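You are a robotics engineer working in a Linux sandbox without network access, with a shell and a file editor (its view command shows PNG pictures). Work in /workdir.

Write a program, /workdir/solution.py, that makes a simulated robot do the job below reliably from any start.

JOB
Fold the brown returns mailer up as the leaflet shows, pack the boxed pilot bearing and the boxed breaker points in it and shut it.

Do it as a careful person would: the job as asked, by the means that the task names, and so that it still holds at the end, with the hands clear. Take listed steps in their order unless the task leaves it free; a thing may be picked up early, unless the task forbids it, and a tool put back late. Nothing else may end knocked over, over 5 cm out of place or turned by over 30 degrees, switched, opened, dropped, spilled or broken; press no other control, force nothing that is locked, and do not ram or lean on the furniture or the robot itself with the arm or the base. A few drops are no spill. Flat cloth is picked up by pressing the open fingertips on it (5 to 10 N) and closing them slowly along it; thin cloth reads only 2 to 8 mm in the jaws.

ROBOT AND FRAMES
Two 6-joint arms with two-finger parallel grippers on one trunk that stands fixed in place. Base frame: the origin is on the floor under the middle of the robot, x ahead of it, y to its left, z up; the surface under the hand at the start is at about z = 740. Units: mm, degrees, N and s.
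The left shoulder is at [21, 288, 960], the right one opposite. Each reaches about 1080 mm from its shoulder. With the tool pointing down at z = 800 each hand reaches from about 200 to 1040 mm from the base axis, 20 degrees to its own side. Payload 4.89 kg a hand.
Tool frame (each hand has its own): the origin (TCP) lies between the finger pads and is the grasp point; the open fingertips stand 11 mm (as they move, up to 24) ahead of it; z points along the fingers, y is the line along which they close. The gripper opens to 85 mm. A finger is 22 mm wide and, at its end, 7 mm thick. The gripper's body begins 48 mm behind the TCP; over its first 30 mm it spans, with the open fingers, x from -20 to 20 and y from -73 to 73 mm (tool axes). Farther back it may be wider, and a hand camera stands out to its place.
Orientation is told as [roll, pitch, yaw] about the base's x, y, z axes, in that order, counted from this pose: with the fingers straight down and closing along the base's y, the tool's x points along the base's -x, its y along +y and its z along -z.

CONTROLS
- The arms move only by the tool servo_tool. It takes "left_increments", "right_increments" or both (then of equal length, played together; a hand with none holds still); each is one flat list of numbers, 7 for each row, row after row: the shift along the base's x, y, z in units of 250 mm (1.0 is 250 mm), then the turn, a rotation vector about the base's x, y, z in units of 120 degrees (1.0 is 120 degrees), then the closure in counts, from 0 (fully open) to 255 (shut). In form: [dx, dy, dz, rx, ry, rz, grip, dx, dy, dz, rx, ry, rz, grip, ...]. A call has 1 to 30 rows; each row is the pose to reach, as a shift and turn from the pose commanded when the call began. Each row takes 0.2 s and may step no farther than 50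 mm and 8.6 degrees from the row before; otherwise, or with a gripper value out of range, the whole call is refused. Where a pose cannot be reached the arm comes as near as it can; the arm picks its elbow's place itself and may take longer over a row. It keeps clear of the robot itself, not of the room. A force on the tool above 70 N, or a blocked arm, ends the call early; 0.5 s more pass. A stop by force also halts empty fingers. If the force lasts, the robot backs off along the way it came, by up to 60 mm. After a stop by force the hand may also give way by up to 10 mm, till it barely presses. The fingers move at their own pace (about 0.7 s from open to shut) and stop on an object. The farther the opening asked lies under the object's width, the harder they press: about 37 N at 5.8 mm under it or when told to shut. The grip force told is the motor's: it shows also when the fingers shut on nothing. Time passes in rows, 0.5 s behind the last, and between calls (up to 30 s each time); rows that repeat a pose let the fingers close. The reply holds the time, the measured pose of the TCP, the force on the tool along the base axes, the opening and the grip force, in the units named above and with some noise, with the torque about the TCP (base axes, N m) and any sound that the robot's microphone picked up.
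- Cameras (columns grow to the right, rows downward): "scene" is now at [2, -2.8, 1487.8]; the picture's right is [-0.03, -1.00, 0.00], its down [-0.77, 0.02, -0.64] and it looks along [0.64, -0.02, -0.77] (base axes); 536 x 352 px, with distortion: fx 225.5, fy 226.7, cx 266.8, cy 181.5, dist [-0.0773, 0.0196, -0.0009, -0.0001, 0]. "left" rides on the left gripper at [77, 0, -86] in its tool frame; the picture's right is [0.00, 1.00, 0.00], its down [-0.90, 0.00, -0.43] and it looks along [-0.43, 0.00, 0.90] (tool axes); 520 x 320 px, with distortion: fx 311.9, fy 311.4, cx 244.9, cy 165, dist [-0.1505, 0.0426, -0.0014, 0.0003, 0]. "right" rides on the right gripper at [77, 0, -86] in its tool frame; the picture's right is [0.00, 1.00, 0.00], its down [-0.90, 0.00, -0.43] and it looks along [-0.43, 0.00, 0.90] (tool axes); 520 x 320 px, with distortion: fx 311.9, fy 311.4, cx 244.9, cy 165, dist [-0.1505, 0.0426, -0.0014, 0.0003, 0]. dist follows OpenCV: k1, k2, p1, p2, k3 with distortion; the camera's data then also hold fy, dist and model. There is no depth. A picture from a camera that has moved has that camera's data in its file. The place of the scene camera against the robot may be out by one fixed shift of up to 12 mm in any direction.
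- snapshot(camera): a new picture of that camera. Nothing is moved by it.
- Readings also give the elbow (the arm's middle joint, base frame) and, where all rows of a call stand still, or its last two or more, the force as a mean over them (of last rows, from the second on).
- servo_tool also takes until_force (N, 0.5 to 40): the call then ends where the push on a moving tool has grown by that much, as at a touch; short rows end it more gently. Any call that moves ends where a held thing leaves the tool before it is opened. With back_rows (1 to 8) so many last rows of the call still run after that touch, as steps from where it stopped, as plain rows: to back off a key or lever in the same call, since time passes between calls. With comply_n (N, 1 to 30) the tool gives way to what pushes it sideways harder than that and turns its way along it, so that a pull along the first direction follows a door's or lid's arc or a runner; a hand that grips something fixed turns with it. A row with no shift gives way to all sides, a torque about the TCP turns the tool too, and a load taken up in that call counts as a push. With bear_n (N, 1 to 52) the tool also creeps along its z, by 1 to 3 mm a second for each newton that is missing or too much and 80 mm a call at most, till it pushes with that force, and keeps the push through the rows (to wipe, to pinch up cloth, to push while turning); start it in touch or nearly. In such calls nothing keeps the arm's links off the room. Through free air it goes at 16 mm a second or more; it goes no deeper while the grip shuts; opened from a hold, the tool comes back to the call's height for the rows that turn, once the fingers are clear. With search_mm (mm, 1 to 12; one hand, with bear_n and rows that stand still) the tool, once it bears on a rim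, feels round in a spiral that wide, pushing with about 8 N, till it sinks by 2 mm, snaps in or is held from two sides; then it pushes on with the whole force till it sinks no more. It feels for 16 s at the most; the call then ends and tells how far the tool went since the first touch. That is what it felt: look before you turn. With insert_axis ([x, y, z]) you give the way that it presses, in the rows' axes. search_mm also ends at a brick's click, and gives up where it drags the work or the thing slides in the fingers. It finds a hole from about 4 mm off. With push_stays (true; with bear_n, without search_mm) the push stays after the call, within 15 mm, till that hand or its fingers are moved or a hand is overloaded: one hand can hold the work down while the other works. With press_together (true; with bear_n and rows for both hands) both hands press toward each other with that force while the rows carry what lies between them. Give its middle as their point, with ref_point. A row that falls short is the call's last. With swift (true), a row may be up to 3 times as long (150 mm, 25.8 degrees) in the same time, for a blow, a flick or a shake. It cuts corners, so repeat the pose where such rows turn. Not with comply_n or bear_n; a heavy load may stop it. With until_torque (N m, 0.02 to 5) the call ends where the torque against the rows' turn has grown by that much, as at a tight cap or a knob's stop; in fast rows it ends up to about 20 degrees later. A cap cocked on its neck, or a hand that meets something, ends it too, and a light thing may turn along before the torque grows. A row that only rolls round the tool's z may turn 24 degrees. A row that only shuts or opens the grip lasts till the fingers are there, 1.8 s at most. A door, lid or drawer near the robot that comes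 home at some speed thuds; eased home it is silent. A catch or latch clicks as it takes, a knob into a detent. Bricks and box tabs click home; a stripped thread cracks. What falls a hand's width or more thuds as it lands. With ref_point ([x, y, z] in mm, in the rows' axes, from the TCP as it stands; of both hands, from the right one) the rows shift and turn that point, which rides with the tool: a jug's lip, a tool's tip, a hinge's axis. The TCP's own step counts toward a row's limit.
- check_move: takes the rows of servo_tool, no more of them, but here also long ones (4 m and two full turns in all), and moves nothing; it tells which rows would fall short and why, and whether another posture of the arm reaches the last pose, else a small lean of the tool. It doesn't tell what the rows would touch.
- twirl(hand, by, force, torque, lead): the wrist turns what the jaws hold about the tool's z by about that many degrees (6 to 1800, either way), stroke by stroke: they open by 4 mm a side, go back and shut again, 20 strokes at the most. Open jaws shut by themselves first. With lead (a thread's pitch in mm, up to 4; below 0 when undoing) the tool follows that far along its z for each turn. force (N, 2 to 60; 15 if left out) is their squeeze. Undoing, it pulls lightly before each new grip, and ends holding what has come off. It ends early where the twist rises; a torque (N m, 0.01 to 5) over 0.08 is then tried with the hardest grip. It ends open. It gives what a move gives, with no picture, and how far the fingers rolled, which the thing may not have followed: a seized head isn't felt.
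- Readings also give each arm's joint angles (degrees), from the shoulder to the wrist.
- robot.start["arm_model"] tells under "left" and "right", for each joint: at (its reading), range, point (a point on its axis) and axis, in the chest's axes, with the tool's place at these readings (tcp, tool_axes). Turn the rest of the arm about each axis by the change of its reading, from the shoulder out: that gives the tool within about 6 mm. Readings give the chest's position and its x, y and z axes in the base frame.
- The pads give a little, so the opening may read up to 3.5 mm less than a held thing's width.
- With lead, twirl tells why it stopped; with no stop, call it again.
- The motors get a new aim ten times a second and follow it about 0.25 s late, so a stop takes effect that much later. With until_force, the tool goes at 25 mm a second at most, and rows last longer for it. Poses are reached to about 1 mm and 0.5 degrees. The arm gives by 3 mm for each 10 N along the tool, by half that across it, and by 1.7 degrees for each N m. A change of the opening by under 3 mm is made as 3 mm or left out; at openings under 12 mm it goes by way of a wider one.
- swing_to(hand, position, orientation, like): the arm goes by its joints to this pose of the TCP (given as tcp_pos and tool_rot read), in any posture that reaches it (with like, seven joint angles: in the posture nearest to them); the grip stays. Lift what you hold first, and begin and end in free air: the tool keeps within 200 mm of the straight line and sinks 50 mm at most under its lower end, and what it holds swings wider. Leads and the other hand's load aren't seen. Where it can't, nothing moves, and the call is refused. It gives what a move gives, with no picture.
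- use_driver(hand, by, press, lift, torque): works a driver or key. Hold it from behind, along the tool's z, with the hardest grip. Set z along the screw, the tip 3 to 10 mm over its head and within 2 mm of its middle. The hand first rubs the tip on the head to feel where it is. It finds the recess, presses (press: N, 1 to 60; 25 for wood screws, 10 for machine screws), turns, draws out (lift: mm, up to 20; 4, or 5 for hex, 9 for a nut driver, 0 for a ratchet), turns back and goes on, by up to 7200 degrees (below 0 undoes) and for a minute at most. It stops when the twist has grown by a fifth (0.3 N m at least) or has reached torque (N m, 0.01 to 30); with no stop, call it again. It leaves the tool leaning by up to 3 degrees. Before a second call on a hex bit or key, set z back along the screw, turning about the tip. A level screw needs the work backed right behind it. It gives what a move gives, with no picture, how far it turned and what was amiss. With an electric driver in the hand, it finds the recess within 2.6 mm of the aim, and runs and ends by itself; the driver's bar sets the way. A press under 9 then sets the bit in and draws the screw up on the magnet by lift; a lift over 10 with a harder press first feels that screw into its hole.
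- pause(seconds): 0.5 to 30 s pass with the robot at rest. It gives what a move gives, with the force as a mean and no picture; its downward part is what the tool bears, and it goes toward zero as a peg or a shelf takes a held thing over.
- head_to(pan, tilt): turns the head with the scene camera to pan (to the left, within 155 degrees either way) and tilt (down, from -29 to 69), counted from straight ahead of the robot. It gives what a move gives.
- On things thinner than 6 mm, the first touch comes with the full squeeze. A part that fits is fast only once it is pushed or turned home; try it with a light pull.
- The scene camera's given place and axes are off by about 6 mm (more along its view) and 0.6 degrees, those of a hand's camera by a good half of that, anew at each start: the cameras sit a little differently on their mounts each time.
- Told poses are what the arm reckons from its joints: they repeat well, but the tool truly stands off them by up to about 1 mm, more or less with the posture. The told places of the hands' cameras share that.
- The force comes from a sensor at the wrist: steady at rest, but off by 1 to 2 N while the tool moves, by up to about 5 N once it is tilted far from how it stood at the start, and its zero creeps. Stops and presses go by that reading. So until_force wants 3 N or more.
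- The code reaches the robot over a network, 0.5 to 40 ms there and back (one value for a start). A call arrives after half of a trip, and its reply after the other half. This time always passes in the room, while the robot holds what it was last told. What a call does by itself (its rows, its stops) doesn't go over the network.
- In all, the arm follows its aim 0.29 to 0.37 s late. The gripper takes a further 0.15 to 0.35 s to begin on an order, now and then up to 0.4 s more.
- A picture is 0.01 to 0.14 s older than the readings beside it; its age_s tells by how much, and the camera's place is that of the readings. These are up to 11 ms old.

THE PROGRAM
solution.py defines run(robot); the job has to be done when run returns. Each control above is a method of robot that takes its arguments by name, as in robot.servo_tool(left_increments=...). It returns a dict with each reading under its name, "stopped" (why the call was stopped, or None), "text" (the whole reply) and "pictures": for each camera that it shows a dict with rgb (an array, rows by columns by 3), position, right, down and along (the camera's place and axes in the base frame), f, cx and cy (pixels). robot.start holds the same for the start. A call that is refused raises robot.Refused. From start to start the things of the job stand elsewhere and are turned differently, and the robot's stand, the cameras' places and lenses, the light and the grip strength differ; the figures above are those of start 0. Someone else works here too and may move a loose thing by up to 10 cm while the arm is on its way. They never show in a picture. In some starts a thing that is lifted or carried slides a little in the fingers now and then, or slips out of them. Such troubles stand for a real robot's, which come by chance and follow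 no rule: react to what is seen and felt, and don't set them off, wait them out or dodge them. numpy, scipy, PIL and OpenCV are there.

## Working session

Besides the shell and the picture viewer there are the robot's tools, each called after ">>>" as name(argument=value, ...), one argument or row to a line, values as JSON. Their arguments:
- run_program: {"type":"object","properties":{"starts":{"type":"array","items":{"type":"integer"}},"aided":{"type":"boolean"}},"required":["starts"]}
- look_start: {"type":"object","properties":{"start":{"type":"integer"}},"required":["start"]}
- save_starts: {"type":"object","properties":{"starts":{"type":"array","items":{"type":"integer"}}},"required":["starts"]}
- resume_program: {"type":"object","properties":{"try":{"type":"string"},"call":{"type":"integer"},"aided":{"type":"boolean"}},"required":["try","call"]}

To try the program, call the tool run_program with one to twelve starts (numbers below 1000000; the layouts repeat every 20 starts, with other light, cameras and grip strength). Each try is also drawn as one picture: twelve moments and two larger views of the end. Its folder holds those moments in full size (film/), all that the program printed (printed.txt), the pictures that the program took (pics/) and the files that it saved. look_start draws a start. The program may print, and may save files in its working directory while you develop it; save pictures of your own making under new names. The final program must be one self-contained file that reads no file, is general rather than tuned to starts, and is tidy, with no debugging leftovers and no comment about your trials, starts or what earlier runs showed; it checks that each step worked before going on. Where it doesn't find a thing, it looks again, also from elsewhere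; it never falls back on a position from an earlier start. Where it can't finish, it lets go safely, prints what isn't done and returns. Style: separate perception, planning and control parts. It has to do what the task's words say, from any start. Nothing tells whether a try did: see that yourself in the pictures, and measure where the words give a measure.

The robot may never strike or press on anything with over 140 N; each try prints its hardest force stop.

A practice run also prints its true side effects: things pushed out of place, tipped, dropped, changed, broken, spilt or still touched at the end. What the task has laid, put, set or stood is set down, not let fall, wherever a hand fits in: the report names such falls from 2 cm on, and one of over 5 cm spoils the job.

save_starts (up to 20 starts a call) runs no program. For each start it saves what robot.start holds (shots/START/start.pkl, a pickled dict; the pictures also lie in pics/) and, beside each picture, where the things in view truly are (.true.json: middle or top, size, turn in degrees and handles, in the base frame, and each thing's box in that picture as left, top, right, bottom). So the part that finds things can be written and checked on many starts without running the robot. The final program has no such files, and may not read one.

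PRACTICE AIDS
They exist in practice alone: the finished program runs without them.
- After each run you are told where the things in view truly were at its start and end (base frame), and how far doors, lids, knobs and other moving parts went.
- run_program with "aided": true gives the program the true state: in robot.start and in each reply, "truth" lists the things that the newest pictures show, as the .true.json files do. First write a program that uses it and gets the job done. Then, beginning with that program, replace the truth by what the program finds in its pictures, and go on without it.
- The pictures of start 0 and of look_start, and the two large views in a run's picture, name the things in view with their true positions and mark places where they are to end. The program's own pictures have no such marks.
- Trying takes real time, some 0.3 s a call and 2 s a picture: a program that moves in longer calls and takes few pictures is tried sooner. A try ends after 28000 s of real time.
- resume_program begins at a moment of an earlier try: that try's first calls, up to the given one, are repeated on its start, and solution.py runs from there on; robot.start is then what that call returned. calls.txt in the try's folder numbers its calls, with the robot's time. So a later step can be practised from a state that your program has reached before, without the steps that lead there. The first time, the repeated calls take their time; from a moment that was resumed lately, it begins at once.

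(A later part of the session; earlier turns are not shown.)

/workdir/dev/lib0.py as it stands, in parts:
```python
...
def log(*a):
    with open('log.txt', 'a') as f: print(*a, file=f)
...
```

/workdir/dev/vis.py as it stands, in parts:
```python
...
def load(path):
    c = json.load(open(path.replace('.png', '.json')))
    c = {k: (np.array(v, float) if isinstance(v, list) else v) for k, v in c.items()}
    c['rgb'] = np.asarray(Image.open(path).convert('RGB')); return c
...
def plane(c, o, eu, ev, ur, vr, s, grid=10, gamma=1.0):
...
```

```bash
cd /workdir
cat > /tmp/a.py <<'EOF'
import json, numpy as np, collections
D=collections.defaultdict(list)
for s in range(20):
    T={}
    for c in ['scene','left','right']:
        for t in json.load(open(f'shots/{s}/pics/000_{c}.true.json'))['things']: T[t['name']]=t
    m=T['brown returns mailer']; a=np.radians(m['yaw']+90); R=np.array([[np.cos(a),np.sin(a)],[-np.sin(a),np.cos(a)]])
    for n,t in T.items():
        if 'pivot' in t:
            sg=np.array([1,-1]) if 'right' in n else np.array([1,1])
            k=n.replace('brown returns mailer ','').replace('left ','').replace('right ','')
            f=lambda p: R@(np.array(p[:2])-m['centre'][:2])*sg
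            D[k].append(np.r_[f(t['pivot']),f(t['centre']),f(t['handles'][0]) if 'handles' in t else [0,0]])
for k,v in D.items(): print(k,len(v),np.mean(v,0).round(1))
EOF
python3 /tmp/a.py
cat > /tmp/a.py <<'EOF'
import sys; sys.path.insert(0,'/workdir/dev')
from vis import *
P='runs/004_start0/pics/'
a=np.radians(-2.95); X=np.array([np.cos(a),np.sin(a),0]); Y=np.array([-np.sin(a),np.cos(a),0])
o=(595.6,-82.6,743)
im1=plane(load(P+'015_right.png'),o,-Y,-X,(50,150),(-230,-40),5)
im2=plane(load(P+'010_right.png'),o,-Y,-X,(60,235),(-120,70),5)
Image.fromarray(np.hstack([im1,im2])).save('pics/rect2.png')
EOF
python3 /tmp/a.py
```

```text
inner wall 38 [-1.000e-01  1.581e+02 -0.000e+00  1.889e+02 -1.000e-01  2.121e+02]
wall top 39 [-1.000e-01  1.513e+02 -1.000e-01  1.549e+02  0.000e+00  0.000e+00]
front ear 27 [-83.9  84.9 -81.7 107.5 -78.1 124.3]
outer wall 38 [-0.00e+00  8.83e+01 -1.00e-01  1.20e+02  0.00e+00  0.00e+00]
back ear 31 [ 83.6  84.9  81.6 107.5  77.6 124.4]
front wall 12 [-51.7   0.  -82.8   0.    0.    0. ]
lid wing 27 [162.6  77.  164.2 100.  174.1 122.9]
lid 9 [114.8   0.3 164.7   0.3   0.    0. ]
back wall 11 [51.4  0.2 83.3  0.   0.   0. ]
tuck flap 7 [213.8   0.3 242.3   0.3 262.4   0.5]
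```

View /workdir/pics/rect2.png

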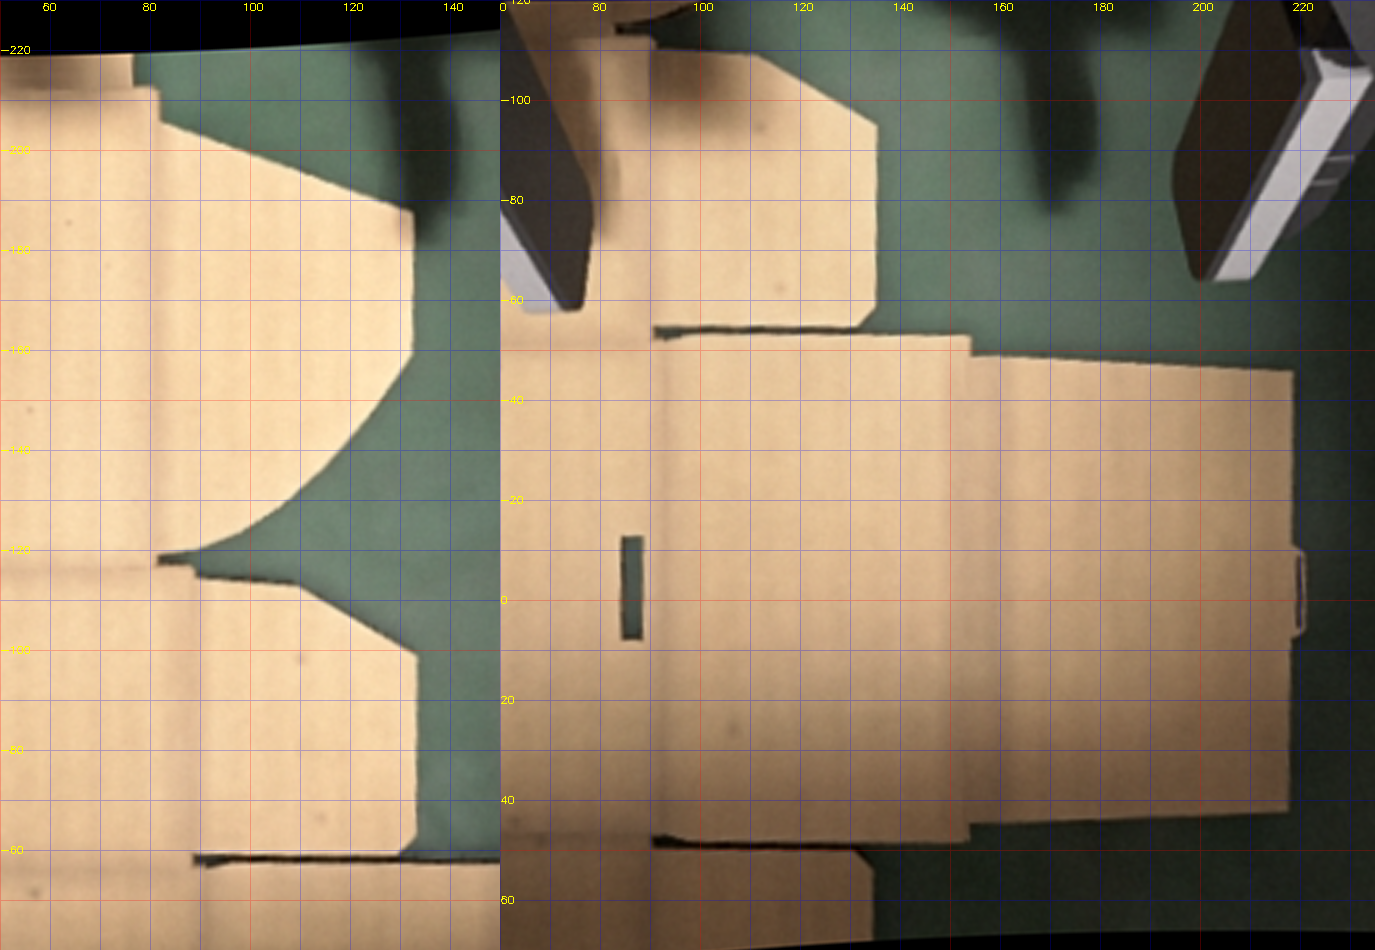

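```bash
cd /workdir; ls; ls dev runs; cat dev/lib0.py dev/lib1.py dev/vis.py
```

```text
dev
pics
runs
shots
solution.py
start0
dev:
e1.py
lib0.py
lib1.py
vis.py

runs:
002_start0
003_start0
004_start0
005_start0
006_start0
007_start0
008_start0
009_start0
010_start0
011_start0
012_start0
013_start0
014_start0
import numpy as np, cv2, json
from scipy.spatial.transform import Rotation as Rot
R0 = np.diag([-1.0, 1.0, -1.0])
def V(*a): return np.array(a, float)
def rpy(r, p, y): return Rot.from_euler('xyz', [r, p, y], degrees=True).as_matrix() @ R0
def rot(axis, deg):
    a = np.asarray(axis, float); return Rot.from_rotvec(a / np.linalg.norm(a) * np.radians(deg)).as_matrix()
def to_rpy(R): return Rot.from_matrix(R @ R0.T).as_euler('xyz', degrees=True)
def log(*a):
    with open('log.txt', 'a') as f: print(*a, file=f)
class Arms:
    def __init__(s, robot):
        s.r = robot; s.last = robot.start
        s.p = {}; s.R = {}; s.g = {}
        for h in ('left', 'right'):
            s.sync(h); s.g[h] = int(np.clip(round(255 * (1 - robot.start[h + '_grip_width'] / 85.0)), 0, 255))
    def sync(s, h):
        s.p[h] = V(*s.last[h + '_tcp_pos']); s.R[h] = rpy(*s.last[h + '_tool_rot'])
    def show(s, tag=''):
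        L = s.last
        log(tag, 't=%.1f' % L['time_s'], 'stop:', L['stopped'])
        for h in ('left', 'right'):
            if h + '_tcp_pos' in L:
                log('   ', h[0], L[h + '_tcp_pos'], L[h + '_tool_rot'], 'F', L[h + '_wrist_force'], 'w', L[h + '_grip_width'], 'J', L[h + '_joint angles'])
    def rows(s, h, poses):
        out = []
        for p, R, g in poses:
            out += list((p - s.p[h]) / 250) + list(Rot.from_matrix(R @ s.R[h].T).as_rotvec(degrees=True) / 120) + [g]
        return [float(x) for x in out]
    def play(s, paths, **kw):
        paths = {h: s.dense(h, v) for h, v in paths.items()} if len(paths) == 1 else paths
        n = max(len(v) for v in paths.values())
        paths = {h: list(v) + [v[-1]] * (n - len(v)) for h, v in paths.items()}
        for i in range(0, n, 30):
            s.last = s.r.servo_tool(**{h + '_increments': s.rows(h, v[i:i + 30]) for h, v in paths.items()}, **kw)
            for h, v in paths.items():
                s.p[h], s.R[h], s.g[h] = v[i:i + 30][-1]
            for h in paths:
                if np.linalg.norm(s.p[h] - s.last[h + '_tcp_pos']) > 15:
                    log('OFF', h, s.p[h].round(), s.last[h + '_tcp_pos'], [l for l in s.last['text'].split('\n') if 'short' in l]); s.sync(h)
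            if s.last['stopped']:
                for h in paths: s.sync(h)
                break
        return s.last
    def dense(s, h, v):
        out = []; cur = (s.p[h], s.R[h], s.g[h])
        for q in v:
            out += s.line(h, *q, start=cur); cur = q
        return out
    def line(s, h, p=None, R=None, g=None, step=45, turn=8, start=None):
        p0, Ra, g0 = start or (s.p[h], s.R[h], s.g[h])
        p = p0 if p is None else V(*p); R = Ra if R is None else R; g = g0 if g is None else g
        rv = Rot.from_matrix(R @ Ra.T).as_rotvec()
        n = int(max(1, np.ceil(np.linalg.norm(p - p0) / step), np.ceil(np.degrees(np.linalg.norm(rv)) / turn)))
        return [(p0 + (p - p0) * k / n, Rot.from_rotvec(rv * k / n).as_matrix() @ Ra, g) for k in range(1, n + 1)]
    def go(s, h, p=None, R=None, g=None, step=45, turn=8, **kw):
        return s.play({h: s.line(h, p, R, g, step, turn)}, **kw)
SHORT = {'left ': 'L', 'right ': 'R', 'inner wall': 'in', 'wall top': 'top', 'outer wall': 'out', 'front ear': 'fe', 'back ear': 'be', 'lid wing': 'wing', 'front wall': 'F', 'back wall': 'B', 'tuck flap': 'tuck', 'brown returns mailer ': ''}
def short(n):
    for a, b in SHORT.items(): n = n.replace(a, b)
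    return n
def angles(r):
    T = r.get('truth') or []
    s = ' '.join('%s=%g' % (k, v) for k, v in sorted((short(t['name']), t['now']) for t in T if 'now' in t) if abs(v) > 0.5)
    for t in T:
        if t['name'] == 'brown returns mailer': s += ' | %s %s tilt %s' % (t['centre'], t['yaw'], t['tilt'])
    return s
def true_frame(r):
    t = [t for t in r['truth'] if t['name'] == 'brown returns mailer'][0]
    return V(t['centre'][0], t['centre'][1], 740), rot((0, 0, 1), t['yaw'] + 90)
def tool(z, x):
    z = V(*z) / np.linalg.norm(z); x = V(*x); x = x - z * (x @ z); x /= np.linalg.norm(x)
    return np.column_stack([x, np.cross(z, x), z])
def sd(a): return np.sin(np.radians(a))
def cd(a): return np.cos(np.radians(a))
def st(A, tag, h=None):
    L = A.last
    log(tag, 't=%.1f' % L['time_s'], L['stopped'] or '', *['%s %s F%s' % (k[0], L[k + '_tcp_pos'], L[k + '_wrist_force']) for k in ([h] if h else ('left', 'right'))], angles(L), [v for k, v in L.items() if 'sound' in k or 'heard' in k] or '')
def ang(A, name):
    v = [t['now'] for t in A.last['truth'] if short(t['name']) == name]
    return v[0] if v else None
import numpy as np, cv2, json, glob
from PIL import Image
def load(path):
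    c = json.load(open(path.replace('.png', '.json')))
    c = {k: (np.array(v, float) if isinstance(v, list) else v) for k, v in c.items()}
    c['rgb'] = np.asarray(Image.open(path).convert('RGB')); return c
def project(c, P):
    P = np.asarray(P, float); d = P - c['position']
    z = d @ c['along']; x = d @ c['right'] / z; y = d @ c['down'] / z
    k1, k2, p1, p2, k3 = c['dist']; r2 = x * x + y * y
    k = 1 + k1 * r2 + k2 * r2 ** 2 + k3 * r2 ** 3
    xd = x * k + 2 * p1 * x * y + p2 * (r2 + 2 * x * x); yd = y * k + p1 * (r2 + 2 * y * y) + 2 * p2 * x * y
    return np.stack([c['f'] * xd + c['cx'], c['fy'] * yd + c['cy']], -1)
def plane(c, o, eu, ev, ur, vr, s, grid=10, gamma=1.0):
    u = np.arange(ur[0], ur[1], 1 / s); v = np.arange(vr[0], vr[1], 1 / s)
    U, W = np.meshgrid(u, v)
    uv = project(c, np.array(o, float) + U[..., None] * np.array(eu, float) + W[..., None] * np.array(ev, float)).astype('float32')
    im = cv2.remap(c['rgb'], uv[..., 0], uv[..., 1], cv2.INTER_CUBIC)
    im = (255 * (im / 255.) ** gamma).astype('uint8')
    if grid:
        o2 = im.copy()
        for a in range(int(np.ceil(ur[0] / grid)) * grid, int(ur[1]), grid):
            x = int(round((a - ur[0]) * s)); cv2.line(o2, (x, 0), (x, im.shape[0]), (255, 0, 0) if a % 50 == 0 else (0, 0, 255), 1)
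            if a % 20 == 0: cv2.putText(im, str(a), (x - 8, 10), 0, 0.35, (255, 255, 0), 1); cv2.putText(o2, str(a), (x - 8, 10), 0, 0.35, (255, 255, 0), 1)
        for a in range(int(np.ceil(vr[0] / grid)) * grid, int(vr[1]), grid):
            y = int(round((a - vr[0]) * s)); cv2.line(o2, (0, y), (im.shape[1], y), (255, 0, 0) if a % 50 == 0 else (0, 0, 255), 1)
            if a % 20 == 0: cv2.putText(im, str(a), (0, y + 3), 0, 0.35, (255, 255, 0), 1); cv2.putText(o2, str(a), (0, y + 3), 0, 0.35, (255, 255, 0), 1)
        im = cv2.addWeighted(im, 0.75, o2, 0.25, 0)
    return im
```

View /workdir/start0/pics/000_scene.png

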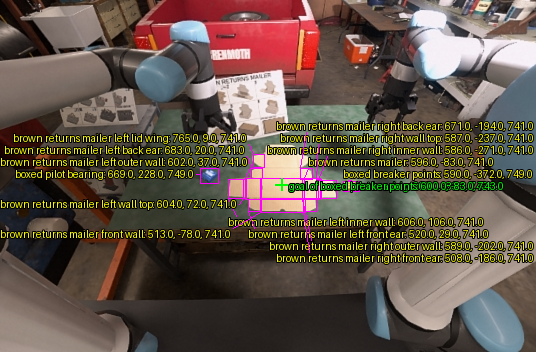

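```bash
cd /workdir; ls pics; cat dev/e1.py; cat shots/0/pics/000_scene.true.json | python3 -c "
import json,sys
for t in json.load(sys.stdin): print(t)" | head -30; ls shots/0 shots/0/pics
```

```text
all_scene.png
blank.png
grip.png
leaf.png
leaf2.png
rect1.png
rect2.png
def run(robot):
    A = Arms(robot)
    o, M = true_frame(robot.start)
    W = lambda *p: o + M @ V(*p)
    y = -27
    def mv(tag, l, still=2):
        A.play({'right': l + [l[-1]] * still}); st(A, tag, 'right')
    Rl = rpy(0, 0, 90)
    def hold(a, r, g):
        R = M @ rot((0, 1, 0), a - 90) @ Rl
        return W(-51.5 - r * cd(a), y, 1.5 + r * sd(a)), R, g
    a0 = ang(A, 'F')
    mv('grip', [hold(a0, 54, 150)] * 2 + [hold(a0, 54, 255)] * 3)
    for a, T in ((130, 0), (130, 25), (130, 0), (145, 0), (155, 0), (162, 0)):
        mv('a%d' % a, [hold(b, 53, 255) for b in np.linspace(a0, a, 14)[1:]], 4); log('   ', A.last['right_torque'], A.last['right_grip_width'])
        if T:
            A.last = robot.pause(seconds=T); st(A, 'held', 'right'); log('   ', A.last['right_torque'], A.last['right_grip_width'])
        a0 = 0.6 * (a - 15)
        mv('back', [hold(b, 54, 255) for b in np.linspace(a, a0, 10)[1:]], 4); log('   ', A.last['right_torque'], A.last['right_grip_width'])
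        mv('open', [hold(a0, 54, 150)] * 4)
        a0 = ang(A, 'F')
        mv('grip', [hold(a0, 54, 150)] * 2 + [hold(a0, 54, 255)] * 3)
    mv('open', [hold(a0, 54, 150)] * 4)
    A.last = robot.pause(seconds=30); st(A, 'rest', 'right')
time_s
things
shots/0:
pics
start.pkl

shots/0/pics:
000_left.json
000_left.png
000_left.true.json
000_right.json
000_right.png
000_right.true.json
000_scene.json
000_scene.png
000_scene.true.json
```

View /workdir/pics/rect2.png

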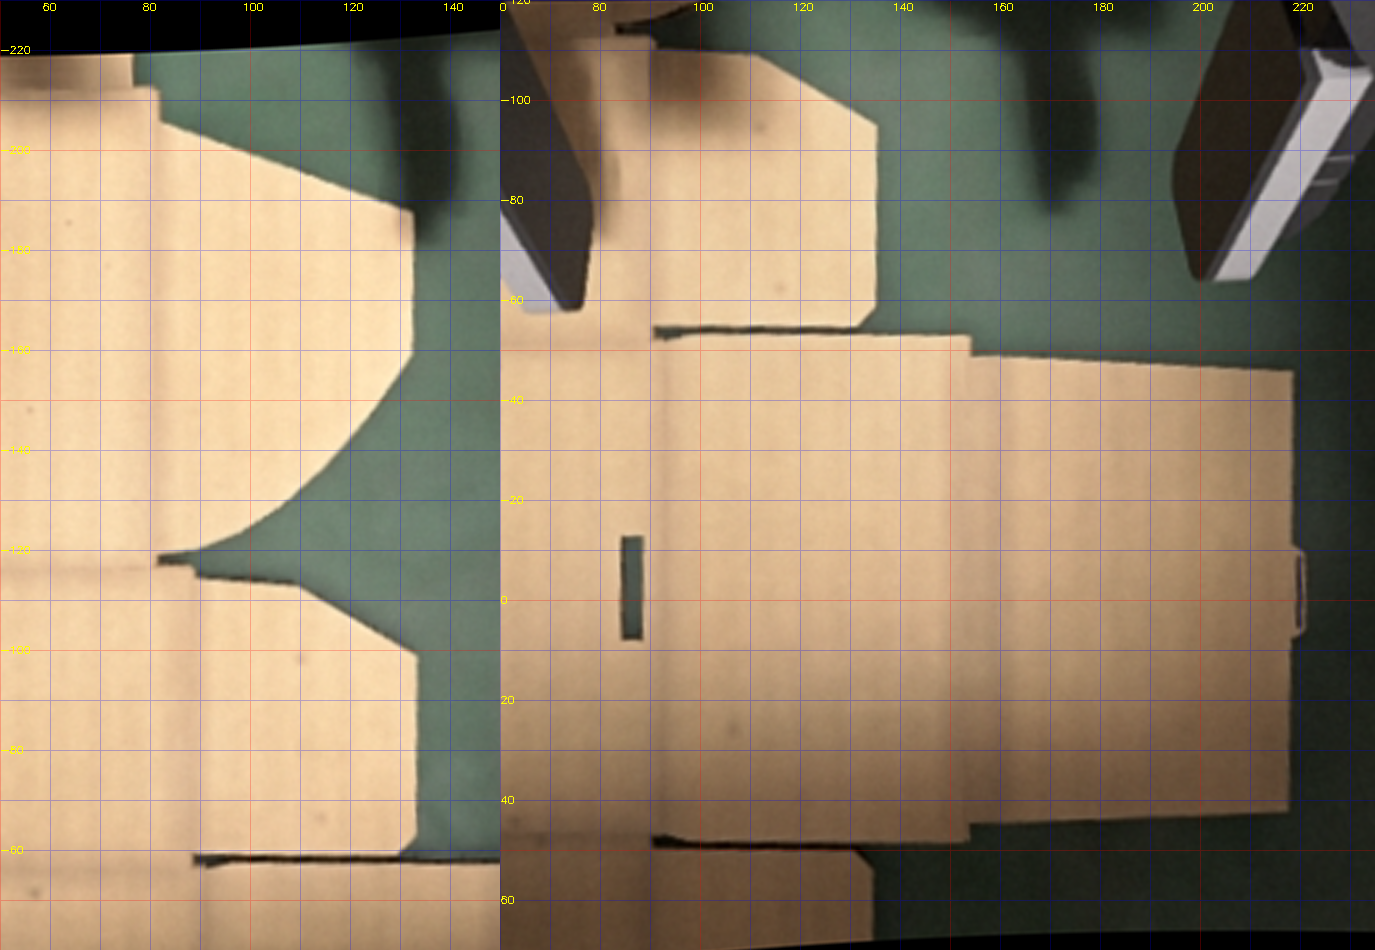

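View /workdir/pics/leaf2.png

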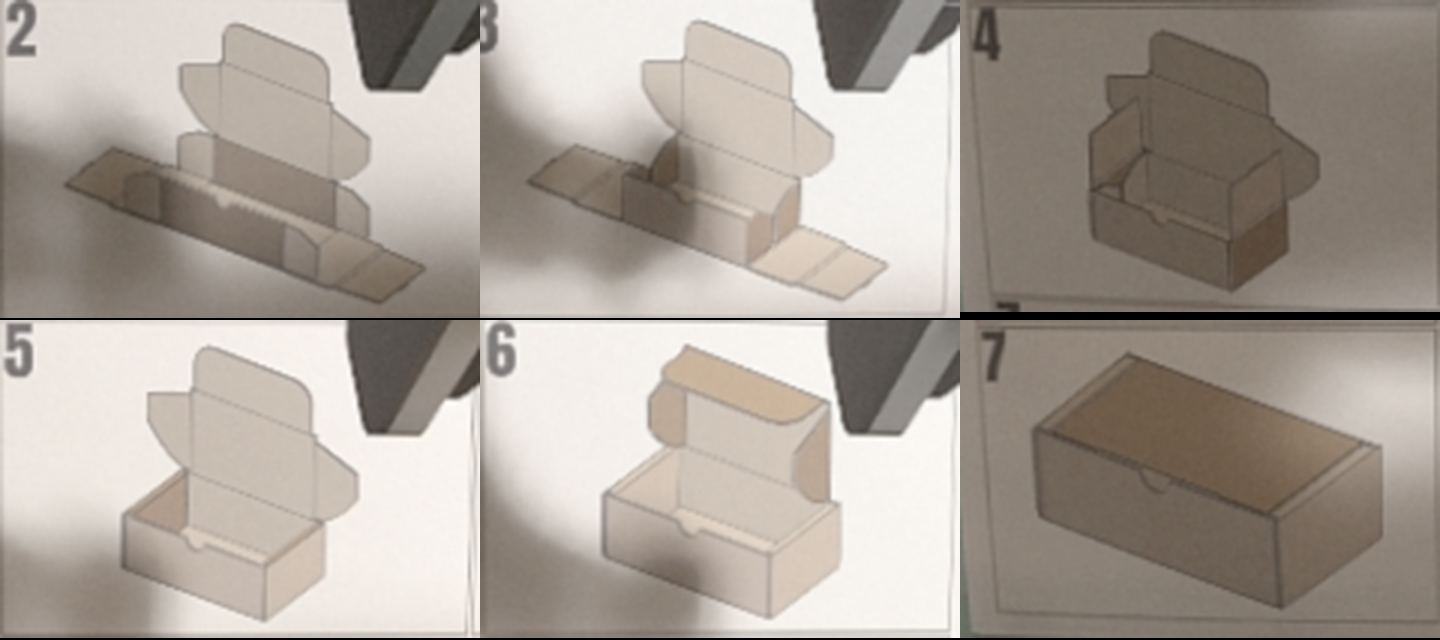

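View /workdir/pics/grip.png

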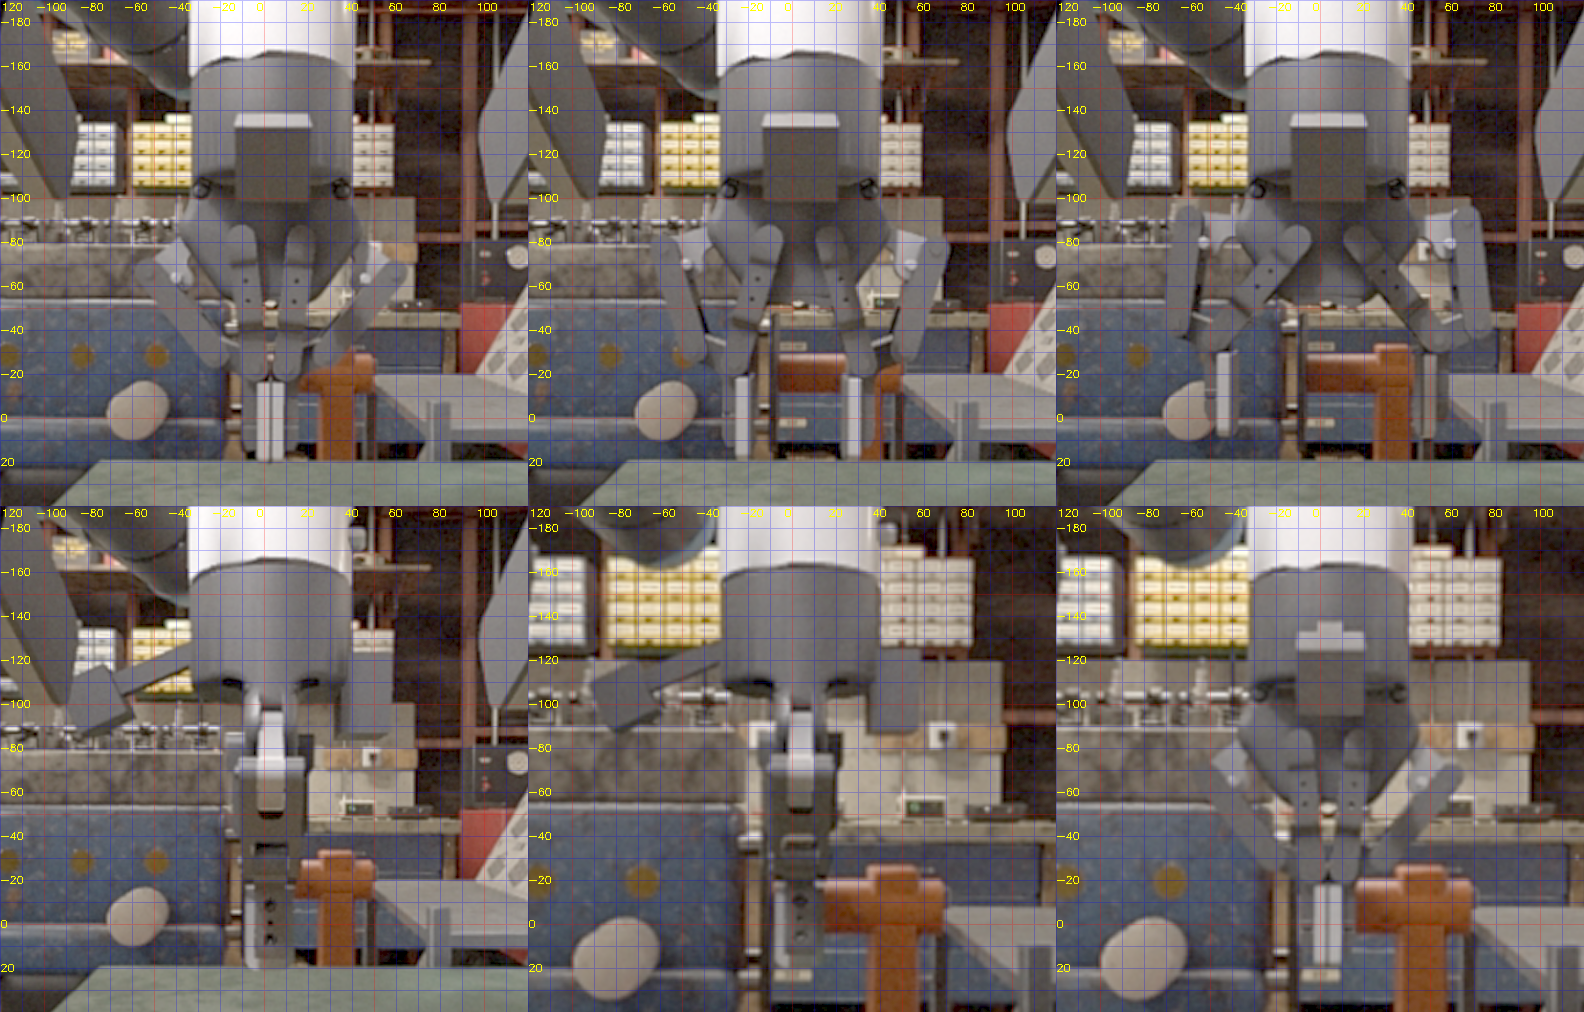

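```bash
cd /workdir; python3 -c "
import json,pickle
d=json.load(open('shots/0/pics/000_scene.true.json'))
for t in d['things']: print(t)
s=pickle.load(open('shots/0/start.pkl','rb'))
print(s.keys()); print(s['arm_model'])
for i in range(20):
    d=json.load(open('shots/%d/pics/000_scene.true.json'%i))
    print(i,[(t['name'][:12],t.get('centre'),t.get('yaw')) for t in d['things'] if t['name'] in ('brown returns mailer','boxed pilot bearing','boxed breaker points')])
"
```

```text
{'name': 'brown returns mailer', 'centre': [596.0, -83.0, 741.0], 'size': [176.0, 103.0, 3.0], 'yaw': -93.0, 'tilt': 0, 'foot_top_z': [740.0, 743.0], 'box': [260, 178, 304, 199]}
{'name': 'boxed pilot bearing', 'centre': [669.0, 228.0, 749.0], 'size': [52.0, 52.0, 19.0], 'yaw': -128.0, 'tilt': 0, 'foot_top_z': [740.0, 759.0], 'box': [200, 168, 218, 183]}
{'name': 'brown returns mailer inside', 'top': [600.0, -83.0, 743.0], 'size': [132.0, 76.0], 'yaw': -93.0}
{'name': 'boxed breaker points', 'centre': [590.0, -372.0, 749.0], 'size': [56.0, 36.0, 18.0], 'yaw': -87.0, 'tilt': 0, 'foot_top_z': [740.0, 758.0], 'box': [343, 181, 359, 191]}
{'name': 'brown returns mailer left inner wall', 'centre': [606.0, 106.0, 741.0], 'handles': [[607.0, 129.0, 741.0]], 'moves': 'turns', 'axis': [1.0, -0.05, 0.0], 'pivot': [604.0, 75.0, 741.0], 'now': -0.0, 'shut_open': [90.0, 0.0], 'box': [228, 179, 245, 198]}
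{'name': 'brown returns mailer left wall top', 'centre': [604.0, 72.0, 741.0], 'moves': 'turns', 'axis': [1.0, -0.05, 0.0], 'pivot': [604.0, 68.0, 741.0], 'now': -0.0, 'shut_open': [90.0, 0.0], 'box': [243, 179, 246, 198]}
{'name': 'brown returns mailer left front ear', 'centre': [520.0, 29.0, 741.0], 'handles': [[525.0, 46.0, 741.0]], 'moves': 'turns', 'axis': [1.0, -0.05, 0.0], 'pivot': [516.0, 7.0, 741.0], 'now': -0.0, 'shut_open': [90.0, 0.0], 'box': [248, 199, 261, 211]}
{'name': 'brown returns mailer left outer wall', 'centre': [602.0, 37.0, 741.0], 'moves': 'turns', 'axis': [1.0, -0.05, 0.0], 'pivot': [600.0, 6.0, 741.0], 'now': -0.0, 'shut_open': [90.0, 0.0], 'box': [245, 178, 261, 199]}
{'name': 'brown returns mailer right inner wall', 'centre': [586.0, -271.0, 741.0], 'handles': [[584.0, -294.0, 741.0]], 'moves': 'turns', 'axis': [-1.0, 0.05, 0.0], 'pivot': [587.0, -240.0, 741.0], 'now': -0.0, 'shut_open': [90.0, 0.0], 'box': [318, 180, 336, 198]}
{'name': 'brown returns mailer right wall top', 'centre': [587.0, -237.0, 741.0], 'moves': 'turns', 'axis': [-1.0, 0.05, 0.0], 'pivot': [588.0, -234.0, 741.0], 'now': -0.0, 'shut_open': [90.0, 0.0], 'box': [316, 179, 321, 198]}
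{'name': 'brown returns mailer left back ear', 'centre': [683.0, 20.0, 741.0], 'handles': [[680.0, 38.0, 741.0]], 'moves': 'turns', 'axis': [1.0, -0.05, 0.0], 'pivot': [684.0, -2.0, 741.0], 'now': 0.0, 'shut_open': [90.0, 0.0], 'box': [251, 168, 262, 178]}
{'name': 'brown returns mailer right outer wall', 'centre': [589.0, -202.0, 741.0], 'moves': 'turns', 'axis': [-1.0, 0.05, 0.0], 'pivot': [591.0, -171.0, 741.0], 'now': -0.0, 'shut_open': [90.0, 0.0], 'box': [302, 178, 320, 199]}
{'name': 'brown returns mailer front wall', 'centre': [513.0, -78.0, 741.0], 'moves': 'turns', 'axis': [0.05, 1.0, 0.0], 'pivot': [544.0, -80.0, 741.0], 'now': 0.0, 'shut_open': [90.0, 0.0], 'box': [260, 198, 305, 212]}
{'name': 'brown returns mailer right back ear', 'centre': [671.0, -194.0, 741.0], 'handles': [[667.0, -211.0, 741.0]], 'moves': 'turns', 'axis': [-1.0, 0.05, 0.0], 'pivot': [675.0, -172.0, 741.0], 'now': 0.0, 'shut_open': [90.0, 0.0], 'box': [300, 168, 312, 179]}
{'name': 'brown returns mailer right front ear', 'centre': [508.0, -186.0, 741.0], 'handles': [[511.0, -203.0, 741.0]], 'moves': 'turns', 'axis': [-1.0, 0.05, 0.0], 'pivot': [507.0, -163.0, 741.0], 'now': -0.0, 'shut_open': [90.0, 0.0], 'box': [303, 198, 316, 211]}
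{'name': 'brown returns mailer left lid wing', 'centre': [765.0, 9.0, 741.0], 'handles': [[776.0, 31.0, 741.0]], 'moves': 'turns', 'axis': [1.0, -0.05, 0.0], 'pivot': [762.0, -14.0, 741.0], 'now': 0.0, 'shut_open': [90.0, 0.0], 'box': [253, 154, 264, 167]}
dict_keys(['stopped', 'text', 'time_s', 'left_tcp_pos', 'left_tool_rot', 'left_wrist_force', 'left_torque', 'left_grip_width', 'left_grip_force', 'left_joint angles', 'left_elbow', 'right_tcp_pos', 'right_tool_rot', 'right_wrist_force', 'right_torque', 'right_grip_width', 'right_grip_force', 'right_joint angles', 'right_elbow', 'chest position', 'chest axes', 'head pan, tilt', 'pictures', 'arm_model'])
{'left': {'at': [16.24, 8.19, 0.0, 95.17, 103.37, 89.98, 16.26], 'range': [[-170.0, 170.0], [-95.0, 112.0], [0.0, 0.0], [2.0, 164.0], [-66.0, 273.0], [-170.0, 170.0], [-175.0, 175.0]], 'point': [[60.0, 420.0, 0.0], [21.4, 287.5, 0.0], [21.4, 287.5, 0.0], [116.2, 396.3, 420.7], [482.3, 289.7, 330.1], [446.8, 167.8, 330.1], [542.8, 139.7, 230.1]], 'axis': [[0.0, 0.0, -1.0], [0.2797, 0.9601, 0.0], [0.0, 0.0, 0.0], [0.2797, 0.9601, 0.0], [-0.2797, -0.9601, 0.0], [0.9601, -0.2797, 0.0001], [0.0, 0.0004, 1.0]], 'slides': [False, False, False, False, False, False, False], 'tcp': [542.8, 139.7, 88.1], 'tool_axes': [[-1.0, -0.0003, 0.0], [-0.0003, 1.0, -0.0004], [0.0, -0.0004, -1.0]]}, 'right': {'at': [-12.58, 7.21, 0.0, 95.76, 102.95, 90.0, -12.61], 'range': [[-170.0, 170.0], [-95.0, 112.0], [0.0, 0.0], [2.0, 164.0], [-66.0, 273.0], [-170.0, 170.0], [-175.0, 175.0]], 'point': [[60.0, -420.0, 0.0], [90.1, -285.3, 0.0], [90.1, -285.3, 0.0], [113.6, -424.8, 421.6], [486.4, -508.0, 333.7], [514.1, -384.1, 333.7], [611.6, -405.8, 233.6]], 'axis': [[0.0, 0.0, 1.0], [0.2178, 0.976, 0.0], [0.0, 0.0, 0.0], [0.2178, 0.976, 0.0], [-0.2178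, -0.976, 0.0], [-0.976, 0.2178, 0.0003], [-0.0004, 0.0, -1.0]], 'slides': [False, False, False, False, False, False, False], 'tcp': [611.6, -405.8, 91.6], 'tool_axes': [[-1.0, -0.0005, 0.0004], [-0.0005, 1.0, 0.0], [-0.0004, 0.0, -1.0]]}}
0 [('brown return', [596.0, -83.0, 741.0], -93.0), ('boxed pilot ', [669.0, 228.0, 749.0], -128.0), ('boxed breake', [590.0, -372.0, 749.0], -87.0)]
1 [('brown return', [582.0, 0.0, 741.0], -61.0), ('boxed pilot ', [547.0, 309.0, 749.0], 120.0), ('boxed breake', [640.0, -365.0, 749.0], -54.0)]
2 [('brown return', [512.0, -37.0, 741.0], -109.0), ('boxed pilot ', [618.0, 335.0, 749.0], 164.0), ('boxed breake', [566.0, -342.0, 749.0], -112.0)]
3 [('brown return', [626.0, 154.0, 741.0], -73.0), ('boxed pilot ', [664.0, 433.0, 749.0], -121.0), ('boxed breake', [645.0, -235.0, 749.0], 106.0)]
4 [('brown return', [509.0, 32.0, 741.0], -74.0), ('boxed pilot ', [605.0, 362.0, 749.0], 39.0), ('boxed breake', [637.0, -256.0, 749.0], 147.0)]
5 [('brown return', [611.0, -100.0, 741.0], -122.0), ('boxed pilot ', [640.0, 268.0, 749.0], -99.0), ('boxed breake', [733.0, -344.0, 749.0], -56.0)]
6 [('brown return', [539.0, 37.0, 741.0], -76.0), ('boxed pilot ', [644.0, 334.0, 749.0], -14.0), ('boxed breake', [631.0, -385.0, 749.0], 153.0)]
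7 [('brown return', [607.0, 46.0, 741.0], -78.0), ('boxed pilot ', [665.0, 317.0, 749.0], 128.0), ('boxed breake', [635.0, -292.0, 749.0], -62.0)]
8 [('brown return', [616.0, -164.0, 741.0], -121.0), ('boxed pilot ', [681.0, 229.0, 749.0], 14.0), ('boxed breake', [638.0, -425.0, 749.0], 63.0)]
9 [('brown return', [626.0, 7.0, 741.0], -147.0), ('boxed pilot ', [691.0, 300.0, 749.0], 33.0), ('boxed breake', [707.0, -319.0, 749.0], -25.0)]
10 [('brown return', [687.0, -89.0, 741.0], -141.0), ('boxed pilot ', [778.0, 253.0, 749.0], 79.0), ('boxed breake', [728.0, -390.0, 749.0], 15.0)]
11 [('brown return', [680.0, 132.0, 741.0], -51.0), ('boxed pilot ', [717.0, 385.0, 749.0], 145.0), ('boxed breake', [696.0, -237.0, 749.0], 108.0)]
12 [('brown return', [690.0, -28.0, 741.0], -60.0), ('boxed pilot ', [730.0, 228.0, 749.0], 158.0), ('boxed breake', [724.0, -306.0, 749.0], 77.0)]
13 [('brown return', [524.0, -52.0, 741.0], -113.0), ('boxed pilot ', [629.0, 281.0, 749.0], 53.0), ('boxed breake', [570.0, -309.0, 749.0], -2.0)]
14 [('brown return', [492.0, 24.0, 741.0], -108.0), ('boxed pilot ', [566.0, 336.0, 749.0], 123.0), ('boxed breake', [625.0, -239.0, 749.0], -26.0)]
15 [('brown return', [577.0, -28.0, 741.0], -81.0), ('boxed pilot ', [700.0, 332.0, 749.0], 51.0), ('boxed breake', [668.0, -335.0, 749.0], 153.0)]
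16 [('brown return', [495.0, 93.0, 741.0], -110.0), ('boxed pilot ', [621.0, 462.0, 749.0], 70.0), ('boxed breake', [625.0, -217.0, 749.0], -151.0)]
17 [('brown return', [659.0, -85.0, 741.0], -87.0), ('boxed pilot ', [654.0, 281.0, 749.0], 104.0), ('boxed breake', [731.0, -444.0, 749.0], 55.0)]
18 [('brown return', [579.0, -6.0, 741.0], -78.0), ('boxed pilot ', [692.0, 248.0, 749.0], -22.0), ('boxed breake', [616.0, -333.0, 749.0], 131.0)]
19 [('brown return', [567.0, 134.0, 741.0], -85.0), ('boxed pilot ', [659.0, 397.0, 749.0], -29.0), ('boxed breake', [645.0, -291.0, 749.0], -96.0)]
```

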